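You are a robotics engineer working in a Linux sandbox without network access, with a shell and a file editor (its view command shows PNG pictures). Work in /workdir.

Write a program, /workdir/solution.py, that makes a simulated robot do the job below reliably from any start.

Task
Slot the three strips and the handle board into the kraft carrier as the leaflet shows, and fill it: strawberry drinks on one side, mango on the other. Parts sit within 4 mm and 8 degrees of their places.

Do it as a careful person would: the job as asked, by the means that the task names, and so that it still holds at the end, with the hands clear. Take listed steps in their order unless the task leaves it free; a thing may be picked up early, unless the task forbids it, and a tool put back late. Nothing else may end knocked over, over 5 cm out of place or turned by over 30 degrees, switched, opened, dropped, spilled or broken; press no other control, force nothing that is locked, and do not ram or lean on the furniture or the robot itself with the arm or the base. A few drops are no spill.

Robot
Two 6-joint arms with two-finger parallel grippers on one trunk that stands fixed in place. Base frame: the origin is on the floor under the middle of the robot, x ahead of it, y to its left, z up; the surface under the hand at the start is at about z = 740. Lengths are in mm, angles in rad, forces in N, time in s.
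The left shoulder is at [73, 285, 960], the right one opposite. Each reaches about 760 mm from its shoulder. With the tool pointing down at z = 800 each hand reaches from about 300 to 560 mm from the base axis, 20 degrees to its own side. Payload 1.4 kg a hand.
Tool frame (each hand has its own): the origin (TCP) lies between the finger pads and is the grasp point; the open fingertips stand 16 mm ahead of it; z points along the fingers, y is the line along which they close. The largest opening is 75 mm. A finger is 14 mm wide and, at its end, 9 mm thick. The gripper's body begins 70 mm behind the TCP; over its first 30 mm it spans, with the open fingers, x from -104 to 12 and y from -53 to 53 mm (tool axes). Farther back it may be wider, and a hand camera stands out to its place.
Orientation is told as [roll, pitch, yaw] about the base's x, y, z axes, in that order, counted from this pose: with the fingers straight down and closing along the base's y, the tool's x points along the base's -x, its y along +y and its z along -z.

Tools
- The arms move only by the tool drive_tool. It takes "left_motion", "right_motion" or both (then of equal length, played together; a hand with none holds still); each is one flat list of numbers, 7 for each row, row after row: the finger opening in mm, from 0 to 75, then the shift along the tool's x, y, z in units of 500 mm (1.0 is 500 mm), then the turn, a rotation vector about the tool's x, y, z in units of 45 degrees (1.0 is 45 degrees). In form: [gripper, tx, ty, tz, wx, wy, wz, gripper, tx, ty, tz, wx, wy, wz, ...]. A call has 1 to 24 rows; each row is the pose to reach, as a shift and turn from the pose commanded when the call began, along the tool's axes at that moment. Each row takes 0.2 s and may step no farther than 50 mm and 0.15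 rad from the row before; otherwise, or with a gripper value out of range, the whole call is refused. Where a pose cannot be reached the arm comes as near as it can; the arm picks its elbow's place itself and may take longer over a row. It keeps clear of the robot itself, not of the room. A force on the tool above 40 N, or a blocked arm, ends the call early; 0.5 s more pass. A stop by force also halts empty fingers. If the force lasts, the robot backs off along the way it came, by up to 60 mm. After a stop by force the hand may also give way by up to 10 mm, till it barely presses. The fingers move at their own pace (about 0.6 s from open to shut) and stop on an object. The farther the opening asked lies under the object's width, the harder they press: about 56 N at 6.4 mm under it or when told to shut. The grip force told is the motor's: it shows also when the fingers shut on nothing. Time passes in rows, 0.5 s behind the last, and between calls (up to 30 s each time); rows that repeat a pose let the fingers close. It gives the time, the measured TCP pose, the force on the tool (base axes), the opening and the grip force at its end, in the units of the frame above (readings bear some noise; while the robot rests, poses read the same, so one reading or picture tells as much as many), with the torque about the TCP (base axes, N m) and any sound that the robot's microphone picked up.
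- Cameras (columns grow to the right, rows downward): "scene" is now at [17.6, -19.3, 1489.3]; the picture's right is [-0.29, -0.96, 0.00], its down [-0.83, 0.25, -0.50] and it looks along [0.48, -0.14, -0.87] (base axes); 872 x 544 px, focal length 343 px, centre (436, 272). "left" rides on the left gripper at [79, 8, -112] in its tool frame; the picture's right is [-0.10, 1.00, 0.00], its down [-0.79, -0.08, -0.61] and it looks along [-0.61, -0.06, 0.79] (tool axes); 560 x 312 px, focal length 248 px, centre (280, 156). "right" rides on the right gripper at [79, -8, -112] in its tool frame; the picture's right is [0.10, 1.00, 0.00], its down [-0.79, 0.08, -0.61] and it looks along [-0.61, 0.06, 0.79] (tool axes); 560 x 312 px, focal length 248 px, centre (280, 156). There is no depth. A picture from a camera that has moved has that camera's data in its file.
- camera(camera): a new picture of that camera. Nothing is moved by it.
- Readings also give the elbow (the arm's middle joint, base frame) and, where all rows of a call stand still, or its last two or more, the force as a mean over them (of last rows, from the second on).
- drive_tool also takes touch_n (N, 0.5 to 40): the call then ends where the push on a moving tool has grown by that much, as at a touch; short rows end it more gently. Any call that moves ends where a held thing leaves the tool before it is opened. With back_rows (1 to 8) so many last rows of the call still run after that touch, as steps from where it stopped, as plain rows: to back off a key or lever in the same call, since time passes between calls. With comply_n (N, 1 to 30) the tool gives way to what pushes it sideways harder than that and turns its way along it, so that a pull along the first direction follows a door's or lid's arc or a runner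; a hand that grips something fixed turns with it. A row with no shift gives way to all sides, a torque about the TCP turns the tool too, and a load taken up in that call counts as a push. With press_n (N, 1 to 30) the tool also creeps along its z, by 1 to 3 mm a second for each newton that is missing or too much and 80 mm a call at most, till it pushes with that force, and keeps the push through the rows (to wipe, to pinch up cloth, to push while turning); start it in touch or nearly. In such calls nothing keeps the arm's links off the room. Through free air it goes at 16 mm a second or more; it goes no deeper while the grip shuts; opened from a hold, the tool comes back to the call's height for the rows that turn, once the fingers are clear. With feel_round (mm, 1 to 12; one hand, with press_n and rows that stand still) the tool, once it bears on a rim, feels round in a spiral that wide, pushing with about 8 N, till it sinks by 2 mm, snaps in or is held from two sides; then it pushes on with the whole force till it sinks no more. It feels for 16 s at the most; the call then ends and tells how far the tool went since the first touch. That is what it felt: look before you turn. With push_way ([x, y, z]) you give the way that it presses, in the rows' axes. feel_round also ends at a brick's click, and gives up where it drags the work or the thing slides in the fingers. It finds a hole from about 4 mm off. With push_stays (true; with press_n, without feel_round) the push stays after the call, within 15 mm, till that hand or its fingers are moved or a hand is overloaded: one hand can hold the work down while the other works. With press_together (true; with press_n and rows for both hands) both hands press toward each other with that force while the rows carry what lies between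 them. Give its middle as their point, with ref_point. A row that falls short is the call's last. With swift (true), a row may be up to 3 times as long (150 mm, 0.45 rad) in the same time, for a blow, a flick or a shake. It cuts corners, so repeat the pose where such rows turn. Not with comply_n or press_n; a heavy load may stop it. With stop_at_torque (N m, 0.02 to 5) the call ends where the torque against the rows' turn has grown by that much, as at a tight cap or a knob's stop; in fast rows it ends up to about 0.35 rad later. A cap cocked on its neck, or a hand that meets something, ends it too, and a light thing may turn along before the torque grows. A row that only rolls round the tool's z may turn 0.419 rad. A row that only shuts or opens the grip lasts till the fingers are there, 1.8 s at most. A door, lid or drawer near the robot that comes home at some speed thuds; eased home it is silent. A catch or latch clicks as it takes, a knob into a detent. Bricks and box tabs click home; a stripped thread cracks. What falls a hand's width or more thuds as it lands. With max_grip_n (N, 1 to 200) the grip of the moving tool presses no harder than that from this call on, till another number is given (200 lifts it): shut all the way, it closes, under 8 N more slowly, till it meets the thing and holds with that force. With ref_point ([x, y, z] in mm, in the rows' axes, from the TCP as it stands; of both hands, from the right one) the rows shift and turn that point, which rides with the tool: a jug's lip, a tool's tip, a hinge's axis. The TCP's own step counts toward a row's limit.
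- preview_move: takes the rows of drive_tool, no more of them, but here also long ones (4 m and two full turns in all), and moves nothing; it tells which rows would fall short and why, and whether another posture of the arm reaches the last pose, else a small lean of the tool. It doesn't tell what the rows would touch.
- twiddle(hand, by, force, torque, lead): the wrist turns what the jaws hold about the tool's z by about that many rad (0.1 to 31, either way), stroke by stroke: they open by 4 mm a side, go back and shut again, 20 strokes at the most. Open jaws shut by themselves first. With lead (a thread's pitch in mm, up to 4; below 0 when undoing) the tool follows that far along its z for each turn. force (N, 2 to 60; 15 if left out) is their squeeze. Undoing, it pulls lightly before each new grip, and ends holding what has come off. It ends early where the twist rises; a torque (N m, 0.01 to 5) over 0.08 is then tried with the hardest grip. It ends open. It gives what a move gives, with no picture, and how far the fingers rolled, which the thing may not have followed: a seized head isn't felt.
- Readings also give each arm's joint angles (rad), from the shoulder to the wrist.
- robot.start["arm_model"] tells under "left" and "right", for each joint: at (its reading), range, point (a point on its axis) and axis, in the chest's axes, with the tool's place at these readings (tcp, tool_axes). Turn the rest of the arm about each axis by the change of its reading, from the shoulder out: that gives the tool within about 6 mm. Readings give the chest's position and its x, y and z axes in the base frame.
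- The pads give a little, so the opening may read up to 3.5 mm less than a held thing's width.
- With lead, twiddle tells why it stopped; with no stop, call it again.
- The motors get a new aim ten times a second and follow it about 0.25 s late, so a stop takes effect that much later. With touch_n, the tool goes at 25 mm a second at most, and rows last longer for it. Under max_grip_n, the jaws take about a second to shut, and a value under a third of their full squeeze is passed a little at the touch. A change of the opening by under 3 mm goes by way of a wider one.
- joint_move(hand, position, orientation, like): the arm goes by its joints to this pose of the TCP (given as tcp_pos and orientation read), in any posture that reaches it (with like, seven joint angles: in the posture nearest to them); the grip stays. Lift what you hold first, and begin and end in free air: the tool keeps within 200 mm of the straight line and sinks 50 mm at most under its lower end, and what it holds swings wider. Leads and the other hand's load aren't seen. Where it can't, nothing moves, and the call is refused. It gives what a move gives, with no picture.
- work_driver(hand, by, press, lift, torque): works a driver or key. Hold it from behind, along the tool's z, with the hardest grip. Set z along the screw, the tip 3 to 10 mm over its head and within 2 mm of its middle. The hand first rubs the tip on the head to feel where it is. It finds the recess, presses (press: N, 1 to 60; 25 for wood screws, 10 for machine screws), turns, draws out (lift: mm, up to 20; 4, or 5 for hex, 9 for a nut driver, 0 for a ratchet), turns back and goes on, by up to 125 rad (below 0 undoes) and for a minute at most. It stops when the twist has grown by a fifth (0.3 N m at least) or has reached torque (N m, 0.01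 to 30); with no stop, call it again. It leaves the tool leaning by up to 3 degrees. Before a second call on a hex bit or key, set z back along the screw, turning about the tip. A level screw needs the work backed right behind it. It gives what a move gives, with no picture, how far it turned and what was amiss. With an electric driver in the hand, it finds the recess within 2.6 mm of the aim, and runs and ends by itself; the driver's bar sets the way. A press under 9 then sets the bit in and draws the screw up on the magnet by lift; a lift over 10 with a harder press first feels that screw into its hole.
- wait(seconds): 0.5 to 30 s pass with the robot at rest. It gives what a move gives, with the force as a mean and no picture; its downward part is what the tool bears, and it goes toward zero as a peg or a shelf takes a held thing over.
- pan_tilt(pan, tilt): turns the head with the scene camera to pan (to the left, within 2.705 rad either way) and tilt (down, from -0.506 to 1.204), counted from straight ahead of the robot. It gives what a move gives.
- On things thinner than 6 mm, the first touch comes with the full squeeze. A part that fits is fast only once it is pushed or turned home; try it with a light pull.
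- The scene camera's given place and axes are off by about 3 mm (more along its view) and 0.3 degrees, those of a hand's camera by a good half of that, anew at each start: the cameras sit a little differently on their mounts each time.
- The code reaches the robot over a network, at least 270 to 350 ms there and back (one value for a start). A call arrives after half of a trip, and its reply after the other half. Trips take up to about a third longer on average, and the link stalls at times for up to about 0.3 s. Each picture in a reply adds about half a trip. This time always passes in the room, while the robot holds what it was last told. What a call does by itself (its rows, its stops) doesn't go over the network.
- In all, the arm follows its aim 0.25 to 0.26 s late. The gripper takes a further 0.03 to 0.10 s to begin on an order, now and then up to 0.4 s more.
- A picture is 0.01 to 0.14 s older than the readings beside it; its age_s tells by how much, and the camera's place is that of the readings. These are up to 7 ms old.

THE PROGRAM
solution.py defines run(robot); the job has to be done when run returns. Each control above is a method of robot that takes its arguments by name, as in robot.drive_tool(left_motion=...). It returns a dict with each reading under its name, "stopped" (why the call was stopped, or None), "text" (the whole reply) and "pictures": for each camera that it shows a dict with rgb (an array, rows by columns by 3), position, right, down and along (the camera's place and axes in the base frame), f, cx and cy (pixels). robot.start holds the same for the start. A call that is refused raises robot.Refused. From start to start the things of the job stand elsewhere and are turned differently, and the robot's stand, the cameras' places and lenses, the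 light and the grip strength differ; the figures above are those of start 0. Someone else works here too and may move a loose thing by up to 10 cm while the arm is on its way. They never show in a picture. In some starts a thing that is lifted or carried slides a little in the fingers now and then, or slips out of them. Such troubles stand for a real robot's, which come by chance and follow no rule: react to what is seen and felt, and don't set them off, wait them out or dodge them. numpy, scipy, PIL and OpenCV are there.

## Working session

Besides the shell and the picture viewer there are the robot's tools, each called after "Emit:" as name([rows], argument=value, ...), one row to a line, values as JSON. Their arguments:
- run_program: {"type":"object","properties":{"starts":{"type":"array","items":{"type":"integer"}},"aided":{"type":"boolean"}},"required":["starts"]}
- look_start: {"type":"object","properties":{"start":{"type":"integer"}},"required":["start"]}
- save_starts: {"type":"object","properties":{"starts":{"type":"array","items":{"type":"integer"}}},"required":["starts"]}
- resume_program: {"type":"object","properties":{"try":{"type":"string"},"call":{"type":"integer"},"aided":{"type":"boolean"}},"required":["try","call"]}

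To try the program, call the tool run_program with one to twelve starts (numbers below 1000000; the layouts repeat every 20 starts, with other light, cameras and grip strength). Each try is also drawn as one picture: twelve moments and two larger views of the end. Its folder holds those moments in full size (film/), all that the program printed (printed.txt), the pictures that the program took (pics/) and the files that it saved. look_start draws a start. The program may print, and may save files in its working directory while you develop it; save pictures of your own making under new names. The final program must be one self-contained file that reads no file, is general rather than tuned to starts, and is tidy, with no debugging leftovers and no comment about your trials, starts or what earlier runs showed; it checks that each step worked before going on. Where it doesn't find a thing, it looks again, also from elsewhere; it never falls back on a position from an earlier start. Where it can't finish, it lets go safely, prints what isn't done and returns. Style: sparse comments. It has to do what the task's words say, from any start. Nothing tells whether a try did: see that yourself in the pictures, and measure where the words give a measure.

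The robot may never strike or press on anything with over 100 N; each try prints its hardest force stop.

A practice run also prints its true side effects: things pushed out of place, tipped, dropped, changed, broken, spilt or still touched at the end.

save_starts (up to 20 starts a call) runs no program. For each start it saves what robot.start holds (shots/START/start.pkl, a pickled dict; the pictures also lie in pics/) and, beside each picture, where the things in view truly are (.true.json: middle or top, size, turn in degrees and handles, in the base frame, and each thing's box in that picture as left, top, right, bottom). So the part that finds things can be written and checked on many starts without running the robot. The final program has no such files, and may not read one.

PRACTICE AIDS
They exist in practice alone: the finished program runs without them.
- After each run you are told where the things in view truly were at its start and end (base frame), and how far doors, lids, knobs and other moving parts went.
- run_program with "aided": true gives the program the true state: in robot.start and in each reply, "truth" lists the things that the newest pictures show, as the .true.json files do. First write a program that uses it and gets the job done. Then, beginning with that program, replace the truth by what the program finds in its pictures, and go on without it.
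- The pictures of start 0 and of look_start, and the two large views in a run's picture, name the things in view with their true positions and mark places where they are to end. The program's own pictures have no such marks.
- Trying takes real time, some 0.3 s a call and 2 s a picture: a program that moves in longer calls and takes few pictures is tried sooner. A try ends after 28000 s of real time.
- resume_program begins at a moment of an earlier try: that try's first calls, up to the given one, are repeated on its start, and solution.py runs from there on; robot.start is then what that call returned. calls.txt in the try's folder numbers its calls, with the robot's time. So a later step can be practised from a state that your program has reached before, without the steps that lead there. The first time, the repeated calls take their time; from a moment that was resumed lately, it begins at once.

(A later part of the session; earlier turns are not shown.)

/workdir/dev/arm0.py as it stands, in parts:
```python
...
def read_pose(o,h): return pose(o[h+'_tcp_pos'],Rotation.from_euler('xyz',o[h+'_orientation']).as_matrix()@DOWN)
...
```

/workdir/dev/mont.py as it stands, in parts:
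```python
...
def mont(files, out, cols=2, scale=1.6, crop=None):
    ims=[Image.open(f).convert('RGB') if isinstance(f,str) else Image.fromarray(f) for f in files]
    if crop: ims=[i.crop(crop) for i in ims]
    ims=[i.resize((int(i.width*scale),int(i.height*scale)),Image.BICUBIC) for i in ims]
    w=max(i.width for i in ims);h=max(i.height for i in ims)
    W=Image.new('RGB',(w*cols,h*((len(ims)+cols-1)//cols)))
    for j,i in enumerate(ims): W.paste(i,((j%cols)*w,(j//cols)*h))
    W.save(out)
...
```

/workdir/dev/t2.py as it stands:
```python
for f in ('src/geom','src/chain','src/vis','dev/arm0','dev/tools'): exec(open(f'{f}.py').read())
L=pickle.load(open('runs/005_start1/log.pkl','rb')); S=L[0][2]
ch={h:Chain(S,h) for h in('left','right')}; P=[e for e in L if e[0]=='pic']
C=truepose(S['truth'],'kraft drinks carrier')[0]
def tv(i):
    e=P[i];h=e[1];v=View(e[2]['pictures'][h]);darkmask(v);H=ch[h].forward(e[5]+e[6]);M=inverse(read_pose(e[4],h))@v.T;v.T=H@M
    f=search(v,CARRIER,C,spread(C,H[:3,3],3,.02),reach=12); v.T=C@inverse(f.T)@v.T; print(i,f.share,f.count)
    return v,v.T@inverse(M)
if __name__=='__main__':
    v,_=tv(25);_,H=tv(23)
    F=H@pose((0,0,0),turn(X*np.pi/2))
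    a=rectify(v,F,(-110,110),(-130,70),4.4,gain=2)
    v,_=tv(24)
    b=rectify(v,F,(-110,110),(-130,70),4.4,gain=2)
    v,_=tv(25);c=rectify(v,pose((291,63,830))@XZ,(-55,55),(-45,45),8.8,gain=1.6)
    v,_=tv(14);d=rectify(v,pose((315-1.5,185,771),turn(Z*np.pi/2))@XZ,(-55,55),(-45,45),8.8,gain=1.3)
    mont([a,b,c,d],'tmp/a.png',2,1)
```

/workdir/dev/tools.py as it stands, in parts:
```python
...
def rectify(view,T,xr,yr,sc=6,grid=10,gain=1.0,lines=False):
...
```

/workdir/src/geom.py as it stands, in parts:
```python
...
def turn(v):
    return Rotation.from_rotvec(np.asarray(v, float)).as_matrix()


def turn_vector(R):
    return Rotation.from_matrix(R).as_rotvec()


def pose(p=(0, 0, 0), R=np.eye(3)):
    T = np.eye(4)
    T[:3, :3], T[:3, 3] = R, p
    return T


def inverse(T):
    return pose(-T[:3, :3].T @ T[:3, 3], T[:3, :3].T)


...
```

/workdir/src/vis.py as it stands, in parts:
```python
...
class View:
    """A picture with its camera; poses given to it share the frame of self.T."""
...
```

Emit:
run_program(starts=[1], aided=true)

```text
start 1: the program crashed; ended at 130 s after 85 calls; force stops 0; side effects: drinks strip3 is still touched; picture: runs/008_start1/film.png
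truly, at the start (base frame, mm): kraft drinks carrier middle [290.0, 20.0, 765.0], turned -91.0 degrees; cross strip middle [270.0, 185.0, 771.0], turned -90.0 degrees; cross strip middle [315.0, 185.0, 771.0], turned -90.0 degrees; cross strip middle [360.0, 185.0, 771.0], turned -90.0 degrees; handle board middle [437.0, 130.0, 798.0], turned -90.0 degrees; strawberry drink middle [392.0, -19.0, 782.0], turned 147.0 degrees; strawberry drink middle [410.0, -266.0, 782.0], turned 19.0 degrees; strawberry drink middle [249.0, -268.0, 782.0], turned -4.0 degrees; strawberry drink middle [426.0, -92.0, 782.0], turned -103.0 degrees; mango drink middle [257.0, -146.0, 782.0], turned -68.0 degrees; mango drink middle [332.0, -158.0, 782.0], turned -66.0 degrees; mango drink middle [335.0, -273.0, 782.0], turned -16.0 degrees; mango drink middle [406.0, -153.0, 782.0], turned 4.0 degrees; narrow hub middle [415.0, -400.0, 793.0], turned -90.0 degrees; double-sided tape roll middle [295.0, -375.0, 752.0], turned -90.0 degrees; leaflet middle [578.0, -7.0, 873.0], turned -90.0 degrees
truly, at the end (base frame, mm): kraft drinks carrier middle [285.0, -43.0, 765.0], turned -94.0 degrees; cross strip middle [284.0, -2.0, 796.0], turned 7.0 degrees; cross strip middle [285.0, 17.0, 791.0], turned 20.0 degrees; cross strip middle [310.0, 11.0, 838.0], turned -30.0 degrees; handle board middle [437.0, 130.0, 798.0], turned -90.0 degrees; strawberry drink middle [392.0, -19.0, 782.0], turned 147.0 degrees; strawberry drink middle [410.0, -266.0, 782.0], turned 19.0 degrees; strawberry drink middle [249.0, -268.0, 782.0], turned -4.0 degrees; strawberry drink middle [426.0, -92.0, 782.0], turned -103.0 degrees; mango drink middle [256.0, -150.0, 782.0], turned -64.0 degrees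; mango drink middle [332.0, -158.0, 782.0], turned -66.0 degrees; mango drink middle [335.0, -273.0, 782.0], turned -16.0 degrees; mango drink middle [406.0, -153.0, 782.0], turned 4.0 degrees; double-sided tape roll middle [295.0, -375.0, 752.0], turned -90.0 degrees; leaflet middle [578.0, -7.0, 873.0], turned -90.0 degrees; narrow hub middle [415.0, -400.0, 793.0], turned -90.0 degrees
. 819.] its 0 err [ 6.1  1.3 20.7] [-0.7  0.2 -0.3] bias [-1. -2. -1. -1. -0.  2.] band [ 3. 11.  8.  7.  6.  6.]
   push -25 [0.7, 0.2, 15.9] {}
left go [296.  21. 794.] its 0 err [12.6  3.6 42.3] [-1.3  0.6 -0.6] bias [-1. -2. -1. -1. -0.  2.] band [ 3. 11.  8.  7.  6.  6.]
   push 0 [-2.0, 3.0, 28.2] {}
left go [296.  21. 788.] its 0 err [14.   3.6 45.7] [-1.5  0.4 -0.5] bias [-1. -2. -1. -1. -0.  2.] band [ 3. 11.  8.  7.  6.  6.]
   push 6 [-2.0, 3.8, 30.2] {}
   truth cross strip [294.0, 10.0, 798.0] 2.0 29
   truth kraft drinks carrier [291.0, -31.0, 765.0] -94.0 0
left go [296.  21. 794.] its 0 err [14.6  5.8 35.2] [-1.9  0.9 -0.6] bias [ -1.  19.  -1. -24.  -0.   2.] band [ 3. 23.  8. 21.  6.  6.]
jaws 14.9 0.0
left go [296.  21. 864.] its 0 err [-1.  -0.1 -2.5] [-0.1 -0.1 -0.1] bias [ -1.  18.  -3. -21.  -0.   2.] band [ 3. 24.  9. 22.  6.  6.]
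   truth cross strip [285.0, 20.0, 791.0] 19.0 42
   truth kraft drinks carrier [286.0, -43.0, 765.0] -95.0 0
left go [360. 135. 890.] its 1 err [-0.8  0.4 -2.4] [-0.2 -0.3  0. ] bias [ -1.  17.  -4. -18.  -0.   2.] band [ 3. 25.  9. 24.  6.  6.]
calib 0.41 59 [ -12.  -64.  113. -105.  -16.   71.]
left go [360. 175. 825.] its 1 err [-1.4  1.4 -1.6] [-0.5 -0.3  0.2] bias [ -2.   7.  -2. -11.  -1.   1.] band [ 4. 21. 10. 18.  6.  6.]
left go [360. 175. 795.] its 3 err [-0.7  0.8  0.4] [-0.1 -0.3  0.1] bias [-2.  3. -2. -5. -1.  1.] band [ 4. 18. 10. 11.  6.  5.]
jaws 0.9 58.0
left go [360. 175. 875.] its 0 err [-0.5 -0.2 -0.3] [0.  0.1 0.2] bias [-1.  3. -2. -5. -1.  1.] band [ 3. 18. 10. 11.  6.  5.]
Traceback (most recent call last):
  File "solution.py", line 407, in run
    try: run2(robot)
         ~~~~^^^^^^^
  File "solution.py", line 425, in run2
    L.go(pose((0,0,60))@G,fine=1); L.calib(C)
    ~~~~^^^^^^^^^^^^^^^^^^^^^^^^^
  File "solution.py", line 374, in go
    s.send(qs+s.bias+sg*s.band,**k)
    ~~~~~~^^^^^^^^^^^^^^^^^^^^^^^^^
  File "solution.py", line 361, in send
    o=s.r.drive_tool(**{s.h+'_motion':[float(x) for x in rows]},**k)
Refused: row 1 steps farther than a row can; nothing moved
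```

```bash
cd /workdir; cut -c1-130 runs/008_start1/printed.txt | head -62
```

```text
left go [300.  60. 900.] its 0 err [ 0.2 -1.4 -0.7] [-0.2  0.1 -0. ] bias [ 1.  1. -3.  2.  0.  1.] band [ 4. 12.  5.  4.  8.  6.]
calib 0.75 230 [  1. -22.  27.  -4. -22.  50.]
right go [ 270. -170.  900.] its 0 err [ 0.4 -1.   1.3] [-0.2  0.2 -0.2] bias [-1.  0.  1. -1. -1. -2.] band [ 4. 11.  8.  6.  7. 
calib 0.74 134 [-16.  21. -12.  25.  14. -72.]
jaws 0.1 43.7
left go [270. 135. 890.] its 1 err [-0.2  0.7 -0.1] [-0.1 -0.1  0. ] bias [ 1.  1. -2.  1.  0.  2.] band [ 4. 12.  6.  4.  8.  5.]
calib 0.76 110 [-21. -22.  28.  -4. -17.  27.]
left go [270. 175. 825.] its 1 err [0.5 0.2 0.3] [-0.  -0.1 -0. ] bias [-0.  1. -1. -0. -1.  1.] band [ 5. 12.  6.  5.  9.  6.]
left go [270. 175. 795.] its 3 err [-0.6 -0.2 -0.1] [ 0.  -0.   0.3] bias [ 1.  1. -1. -1. -1.  1.] band [ 4. 12.  7.  6.  9.  6.]
jaws 0.9 57.7
left go [270. 175. 875.] its 0 err [0.2 0.1 1.3] [ 0.  -0.  -0.1] bias [ 1.  2. -0. -3. -1.  1.] band [ 4. 11.  6.  5.  9.  6.]
left go [301.  63. 854.] its 1 err [-0.3  0.2 -0.2] [ 0.1  0.2 -0.2] bias [ 1.  1. -1. -3. -1.  1.] band [ 4. 11.  6.  5.  9.  6.]
calib 0.68 231 [-10. -16.  29.  -7. -31.  41.]
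left go [301.  63. 849.] its 3 err [-0.5 -0.7 -0.5] [ 0.2 -0.2  0.1] bias [ 0.  1. -2. -2. -0.  1.] band [ 4. 11.  6.  4.  8.  6.]
   truth cross strip [290.0, 64.0, 825.0] 0.0 1
slot [290.75045348  62.99345089 740.        ]
left go [301.  62. 845.] its 3 err [-0.3  0.3 -0.4] [ 0.1 -0.  -0. ] bias [-0.  0. -2. -2. -0.  1.] band [ 3. 10.  6.  4.  8.  6.]
   truth cross strip [292.0, 62.0, 821.0] 0.0 1
left go [301.  62. 840.] its 0 err [0.5 0.4 0.6] [ 0.  -0.1  0.1] bias [-0.  0. -2. -2. -0.  1.] band [ 3. 10.  6.  4.  8.  6.]
   push -46 [-0.3, -0.4, 1.0] {}
left go [301.  62. 834.] its 0 err [1.8 0.7 4.7] [-0.1 -0.2 -0.3] bias [-0.  0. -2. -2. -0.  1.] band [ 3. 10.  6.  4.  8.  6.]
   push -40 [0.0, -0.2, 5.3] {}
left go [301.  62. 819.] its 0 err [ 5.4  1.  18.6] [ 0.  -0.1 -0. ] bias [-0.  0. -2. -2. -0.  1.] band [ 3. 10.  6.  4.  8.  6.]
   push -25 [0.6, 1.1, 16.5] {}
left go [301.  62. 794.] its 0 err [10.6  1.7 39.9] [-0.4 -0.2 -0.3] bias [-0.  0. -2. -2. -0.  1.] band [ 3. 10.  6.  4.  8.  6.]
   push 0 [-2.8, 3.7, 28.9] {}
left go [301.  62. 788.] its 0 err [11.   1.  43.6] [-0.4 -0.3 -0.2] bias [-0.  0. -2. -2. -0.  1.] band [ 3. 10.  6.  4.  8.  6.]
   push 6 [-3.4, 4.8, 31.5] {}
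   truth cross strip [293.0, 60.0, 815.0] 0.0 1
   truth kraft drinks carrier [291.0, 19.0, 765.0] -91.0 0
left go [301.  62. 794.] its 0 err [10.8  2.4 38.3] [-0.6  0.1 -0.2] bias [ -0.   0.  -2. -37.  -0.   1.] band [ 3. 10.  6. 25.  8
jaws 15.1 0.1
left go [301.  62. 864.] its 0 err [ 2.8  2.6 -3.6] [-0.5  0.5  0.2] bias [ -0.  -2.  -2. -31.  -0.   1.] band [ 3. 12.  6. 28.  8
   truth cross strip [294.0, 64.0, 801.0] -4.0 24
   truth kraft drinks carrier [291.0, 19.0, 765.0] -92.0 0
left go [315. 135. 890.] its 1 err [ 1.5 -1.5  1.3] [ 0.8  0.2 -0.2] bias [ -1.  -0.  -1. -29.  -1.   0.] band [ 3. 11.  6. 30.  8
calib 0.66 98 [-19. -21.  28.  -5. -16.  25.]
left go [315. 175. 825.] its 1 err [-0.5  0.1  0.3] [-0.1 -0.1 -0. ] bias [ -1.  -1.   1. -19.  -1.  -0.] band [ 3. 10.  8. 22.  9
left go [315. 175. 795.] its 3 err [0.  1.5 0. ] [-0.2 -0.  -0.1] bias [-1. -1.  1. -9.  0.  3.] band [ 3. 10.  8. 13.  8.  6.]
jaws 1.1 58.0
left go [315. 175. 875.] its 0 err [ 0.2 -1.1 -0.4] [ 0.   0.1 -0.3] bias [-1. -1.  2. -9.  0.  4.] band [ 3. 11.  8. 13.  8.  5.]
left go [301.  19. 854.] its 1 err [-0.8 -0.6 -0.6] [-0.2 -0.3 -0. ] bias [-1. -1.  0. -4.  1.  4.] band [ 3. 11.  9. 11.  7.  5.]
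calib 0.36 227 [-18. -39.  62. -26. -50.  58.]
left go [301.  19. 849.] its 3 err [ 1.   1.1 -0.8] [-0.2  0.3  0.1] bias [-1. -2. -0. -2.  1.  3.] band [ 3. 11.  9.  9.  7.  6.]
   truth cross strip [296.0, 17.0, 823.0] -2.0 1
slot [291.  19. 740.]
left go [296.  21. 845.] its 3 err [ 0.7  0.1 -0.2] [0.1 0.3 0.2] bias [-1. -2. -1. -1. -0.  2.] band [ 3. 11.  8.  7.  6.  6.]
   truth cross strip [291.0, 20.0, 819.0] -2.0 2
left go [296.  21. 840.] its 0 err [0.8 0.3 1.9] [-0.3  0.3  0. ] bias [-1. -2. -1. -1. -0.  2.] band [ 3. 11.  8.  7.  6.  6.]
   push -46 [-0.5, -0.1, 4.0] {}
left go [296.  21. 834.] its 0 err [2.6 0.1 7.4] [-0.3  0.3  0.1] bias [-1. -2. -1. -1. -0.  2.] band [ 3. 11.  8.  7.  6.  6.]
   push -40 [0.7, -0.8, 6.4] {}
left go [296.  21. 819.] its 0 err [ 6.1  1.3 20.7] [-0.7  0.2 -0.3] bias [-1. -2. -1. -1. -0.  2.] band [ 3. 11.  8.  7.  6.  6.]
   push -25 [0.7, 0.2, 15.9] {}
left go [296.  21. 794.] its 0 err [12.6  3.6 42.3] [-1.3  0.6 -0.6] bias [-1. -2. -1. -1. -0.  2.] band [ 3. 11.  8.  7.  6.  6.]
   push 0 [-2.0, 3.0, 28.2] {}
left go [296.  21. 788.] its 0 err [14.   3.6 45.7] [-1.5  0.4 -0.5] bias [-1. -2. -1. -1. -0.  2.] band [ 3. 11.  8.  7.  6.  6.]
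   push 6 [-2.0, 3.8, 30.2] {}
   truth cross strip [294.0, 10.0, 798.0] 2.0 29
   truth kraft drinks carrier [291.0, -31.0, 765.0] -94.0 0
left go [296.  21. 794.] its 0 err [14.6  5.8 35.2] [-1.9  0.9 -0.6] bias [ -1.  19.  -1. -24.  -0.   2.] band [ 3. 23.  8. 21.  6
jaws 14.9 0.0
```

```bash
cd /workdir; cat > dev/t4.py <<'EOF'
exec(open('dev/t2.py').read().split("if __name__")[0])
for i in (0,1,7,19):
    s=pickle.load(open(f'shots/{i}/start.pkl','rb'))
    for h in('left','right'):
        M=inverse(read_pose(s,h))@View(s['pictures'][h]).T; print(i,h,M[:3,3],np.degrees(turn_vector(M[:3,:3])))
def side(v,c,g=1.2):
    d=np.array(c)-v.T[:3,3]; a=np.arctan2(d[1],d[0])
    print('elev',np.degrees(np.arctan2(v.T[2,3]-790,np.hypot(*d[:2]))))
    return rectify(v,pose(c,turn(Z*(a-np.pi/2)))@XZ,(-30,30),(-20,100),7,5,g)
v,_=tv(25);v2,_=tv(23);v3,_=tv(20)
ims=[side(v,(392,-19,740),1.6),side(v2,(392,-19,740)),side(v2,(426,-92,740)),side(v3,(406,-153,740))]
e=P[8];w=View(e[2]['pictures']['left']);w.T=inverse(read_pose(e[4],'left'))@w.T
F=pose((2.5,0,0),np.array([[0,0,1.],[1,0,0],[0,1,0]]))
ims2=[rectify(w,F,(-60,60),(-85,25),7,5,2.2)]
e=P[6];w=View(e[2]['pictures']['left']);w.T=inverse(read_pose(e[4],'left'))@w.T
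ims2+=[rectify(w,F,(-85,85),(-85,25),6,5,2.2)]
mont(ims,'tmp/a.png',4,1);mont(ims2,'tmp/b.png',2,.95)
EOF
python3 dev/t4.py
```

```text
0 left [  79.06    7.87 -112.52] [-28.44 -31.49  91.72]
0 right [  79.59   -7.65 -112.32] [-30.55 -27.83  81.11]
1 left [  79.      7.65 -112.88] [-28.36 -31.27  91.71]
1 right [  78.99   -8.13 -112.34] [-30.52 -27.65  81.06]
7 left [  78.9     7.63 -112.63] [-28.36 -31.35  91.76]
7 right [  79.54   -8.03 -112.42] [-30.53 -27.67  81.16]
19 left [  79.28    7.94 -112.2 ] [-28.32 -31.32  91.79]
19 right [  79.46   -8.06 -112.49] [-30.51 -27.69  81.14]
25 0.6391703175002502 152
23 0.7007003144217184 269
20 0.7331314305177744 205
elev 32.64128726981567
elev 33.36321001609192
elev 27.077168550079318
elev 29.522782303205087
```

View /workdir/tmp/a.png

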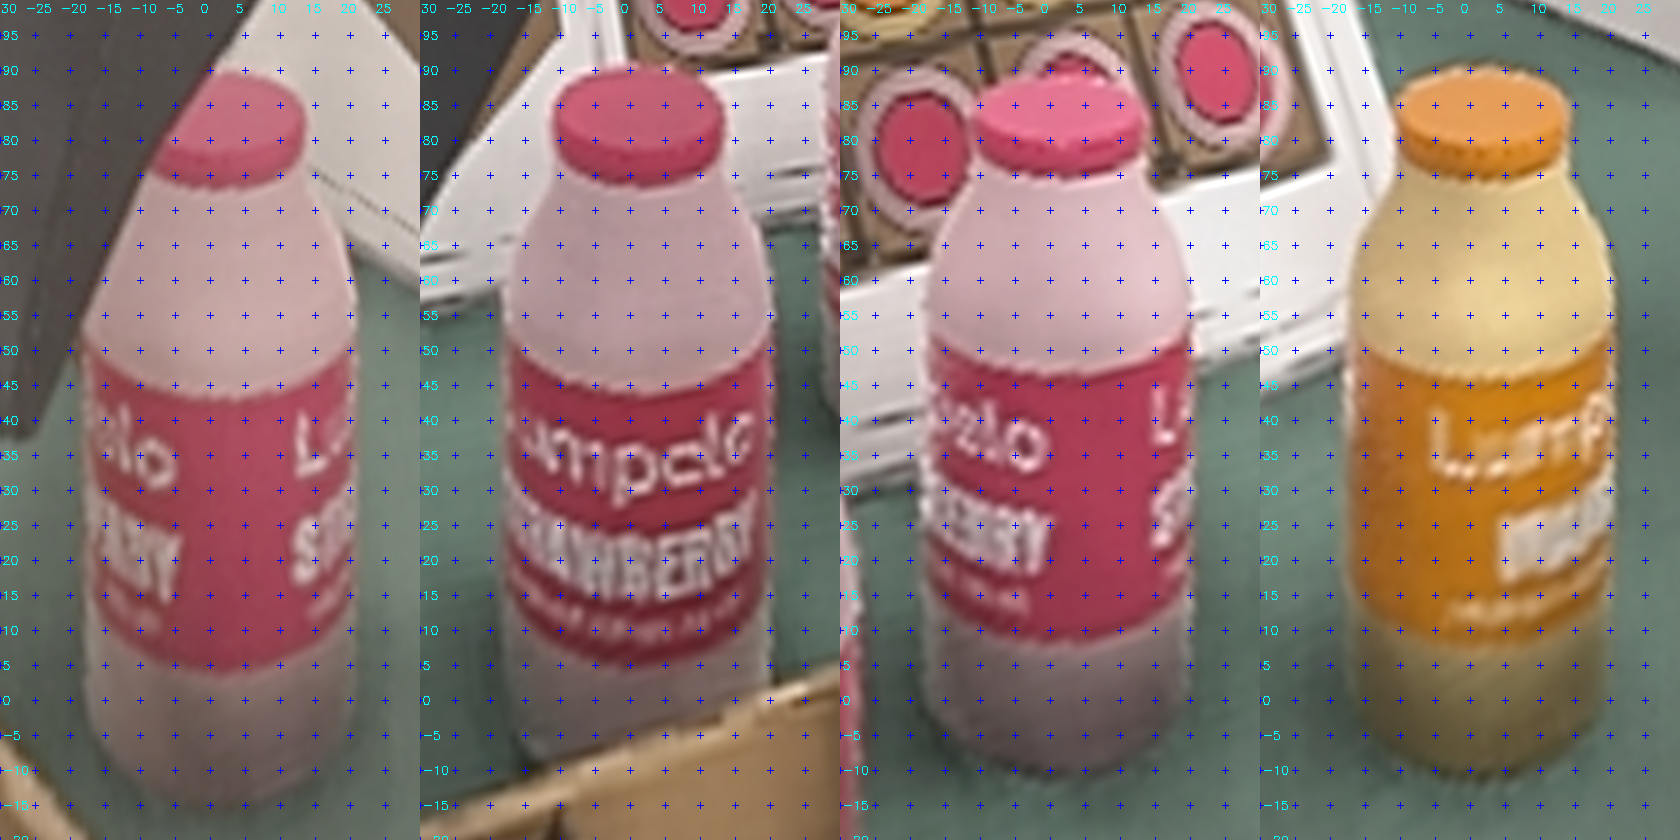

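View /workdir/tmp/b.png

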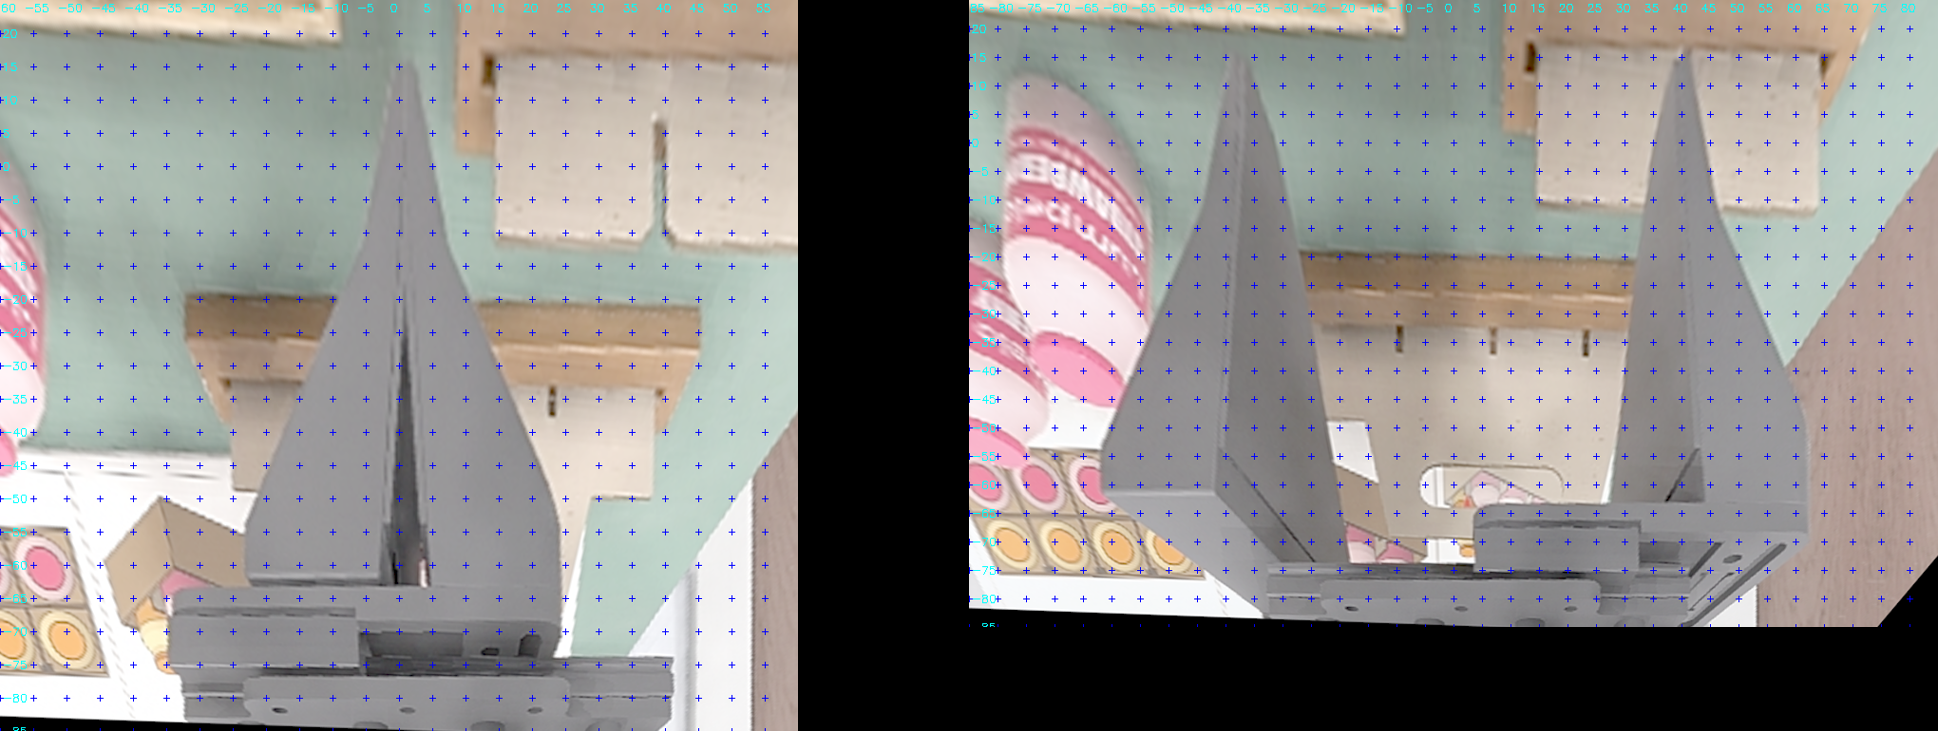

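```bash
cd /workdir; ls; ls src dev runs; wc -l src/* dev/*; cat src/geom.py src/chain.py
```

```text
dev
pics
runs
shots
solution.py
src
start0
tmp
dev:
a2.py
arm0.py
base.py
e1.py
e2.py
e3.py
e4.py
kin.py
mont.py
plot.py
t1.py
t2.py
t3.py
t4.py
tools.py
view.py

runs:
002_start19
003_start19
004_start1
005_start1
006_start1
007_start1
008_start1

src:
chain.py
geom.py
vis.py
   55 src/chain.py
   52 src/geom.py
  236 src/vis.py
   16 dev/a2.py
   55 dev/arm0.py
   75 dev/base.py
   28 dev/e1.py
   21 dev/e2.py
   25 dev/e3.py
   70 dev/e4.py
   40 dev/kin.py
   12 dev/mont.py
   22 dev/plot.py
   32 dev/t1.py
   17 dev/t2.py
   10 dev/t3.py
   17 dev/t4.py
   28 dev/tools.py
   29 dev/view.py
  840 total
import numpy as np
import cv2
from scipy.spatial.transform import Rotation

DOWN = np.diag([-1.0, 1.0, -1.0])
X, Y, Z = np.eye(3)


def turn(v):
    return Rotation.from_rotvec(np.asarray(v, float)).as_matrix()


def turn_vector(R):
    return Rotation.from_matrix(R).as_rotvec()


def pose(p=(0, 0, 0), R=np.eye(3)):
    T = np.eye(4)
    T[:3, :3], T[:3, 3] = R, p
    return T


def inverse(T):
    return pose(-T[:3, :3].T @ T[:3, 3], T[:3, :3].T)


def apply(T, P):
    return np.asarray(P, float) @ T[:3, :3].T + T[:3, 3]


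def flat(x, y, yaw, z=740.0):
    return pose((x, y, z), turn(Z * yaw))


def step(d):
    return pose(d[:3], turn(d[3:]))


def unstep(T):
    return np.r_[T[:3, 3], turn_vector(T[:3, :3])]


def yaw_of(T):
    return float(np.arctan2(T[1, 0], T[0, 0]))


def wrap(a, period=2 * np.pi):
    return (a + period / 2) % period - period / 2


def unit(v):
    return v / np.maximum(np.linalg.norm(v, axis=-1, keepdims=True), 1e-9)


class Chain:
    """Kinematics of one arm, for many postures at once."""

    def __init__(self, start, hand):
        model = start['arm_model'][hand]
        self.used = [i for i, a in enumerate(model['axis']) if np.linalg.norm(a) > .5]
        chest = pose(start['chest position'], Rotation.from_matrix(np.transpose(start['chest axes'])).as_matrix())
        self.at = np.array(model['at'])[self.used]
        self.low, self.high = np.array(model['range'])[self.used].T
        self.points = apply(chest, np.array(model['point'])[self.used])
        self.axes = unit(np.array(model['axis'])[self.used]) @ chest[:3, :3].T
        self.tool = chest @ pose(model['tcp'], Rotation.from_matrix(np.transpose(model['tool_axes'])).as_matrix())

    def frames(self, q):
        """Tool poses, and a point on and the direction of each joint's axis."""
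        q = np.atleast_2d(q)
        T, points, axes = np.tile(np.eye(4), (len(q), 1, 1)), [], []
        for p, a, angle in zip(self.points, self.axes, (q - self.at).T):
            points.append(T[:, :3, :3] @ p + T[:, :3, 3])
            axes.append(T[:, :3, :3] @ a)
            K = np.cross(np.eye(3), a)
            S = np.tile(np.eye(4), (len(q), 1, 1))
            S[:, :3, :3] += np.sin(angle)[:, None, None] * K + (1 - np.cos(angle))[:, None, None] * (K @ K)
            S[:, :3, 3] = p - S[:, :3, :3] @ p
            T = T @ S
        return T @ self.tool, np.stack(points, 1), np.stack(axes, 1)

    def forward(self, q):
        return self.frames(q)[0][0]

    def solve(self, goals, seed=None):
        """Joint angles for the poses, and how far inside the joints' ranges each lies (below 0: out of reach)."""
        goals = np.reshape(goals, (-1, 4, 4))
        if seed is None:
            q = np.tile([0, .6, 1.3, 1.0, np.pi / 2, 0], (len(goals), 1))
            way = apply(np.eye(4), goals[:, :3, 3]) - 170 * goals[:, :3, 2] - 44 * goals[:, :3, 0] - self.points[0]
            bearing = np.arctan2(way[:, 1], way[:, 0])
            q[:, 0] = bearing * self.axes[0, 2]
            q[:, 5] = wrap(np.arctan2(-goals[:, 0, 1], goals[:, 1, 1]) - bearing) * -self.axes[0, 2]
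        else:
            q = np.array(np.broadcast_to(seed, (len(goals), 6)))
        for _ in range(30):
            T, points, axes = self.frames(q)
            miss = np.c_[goals[:, :3, 3] - T[:, :3, 3],
                         200 * turn_vector(goals[:, :3, :3] @ T[:, :3, :3].transpose(0, 2, 1))]
            if np.abs(miss).max() < .01:
                break
            Jt = np.concatenate([np.cross(axes, T[:, None, :3, 3] - points), 200 * axes], 2)
            d = np.linalg.solve(Jt @ Jt.transpose(0, 2, 1) + 30 * np.eye(6), Jt @ miss[..., None])[..., 0]
            q = np.clip(q + d / np.maximum(1, np.abs(d).max(1, keepdims=True) / .4), self.low - .1, self.high + .1)
            q[:, 2] = np.maximum(q[:, 2], .32)
        room = np.minimum(np.minimum(q - self.low, self.high - q).min(1), (q[:, 2] - .4) / 2)
        return q, np.where(np.abs(miss).max(1) < .3, room, -1)
```

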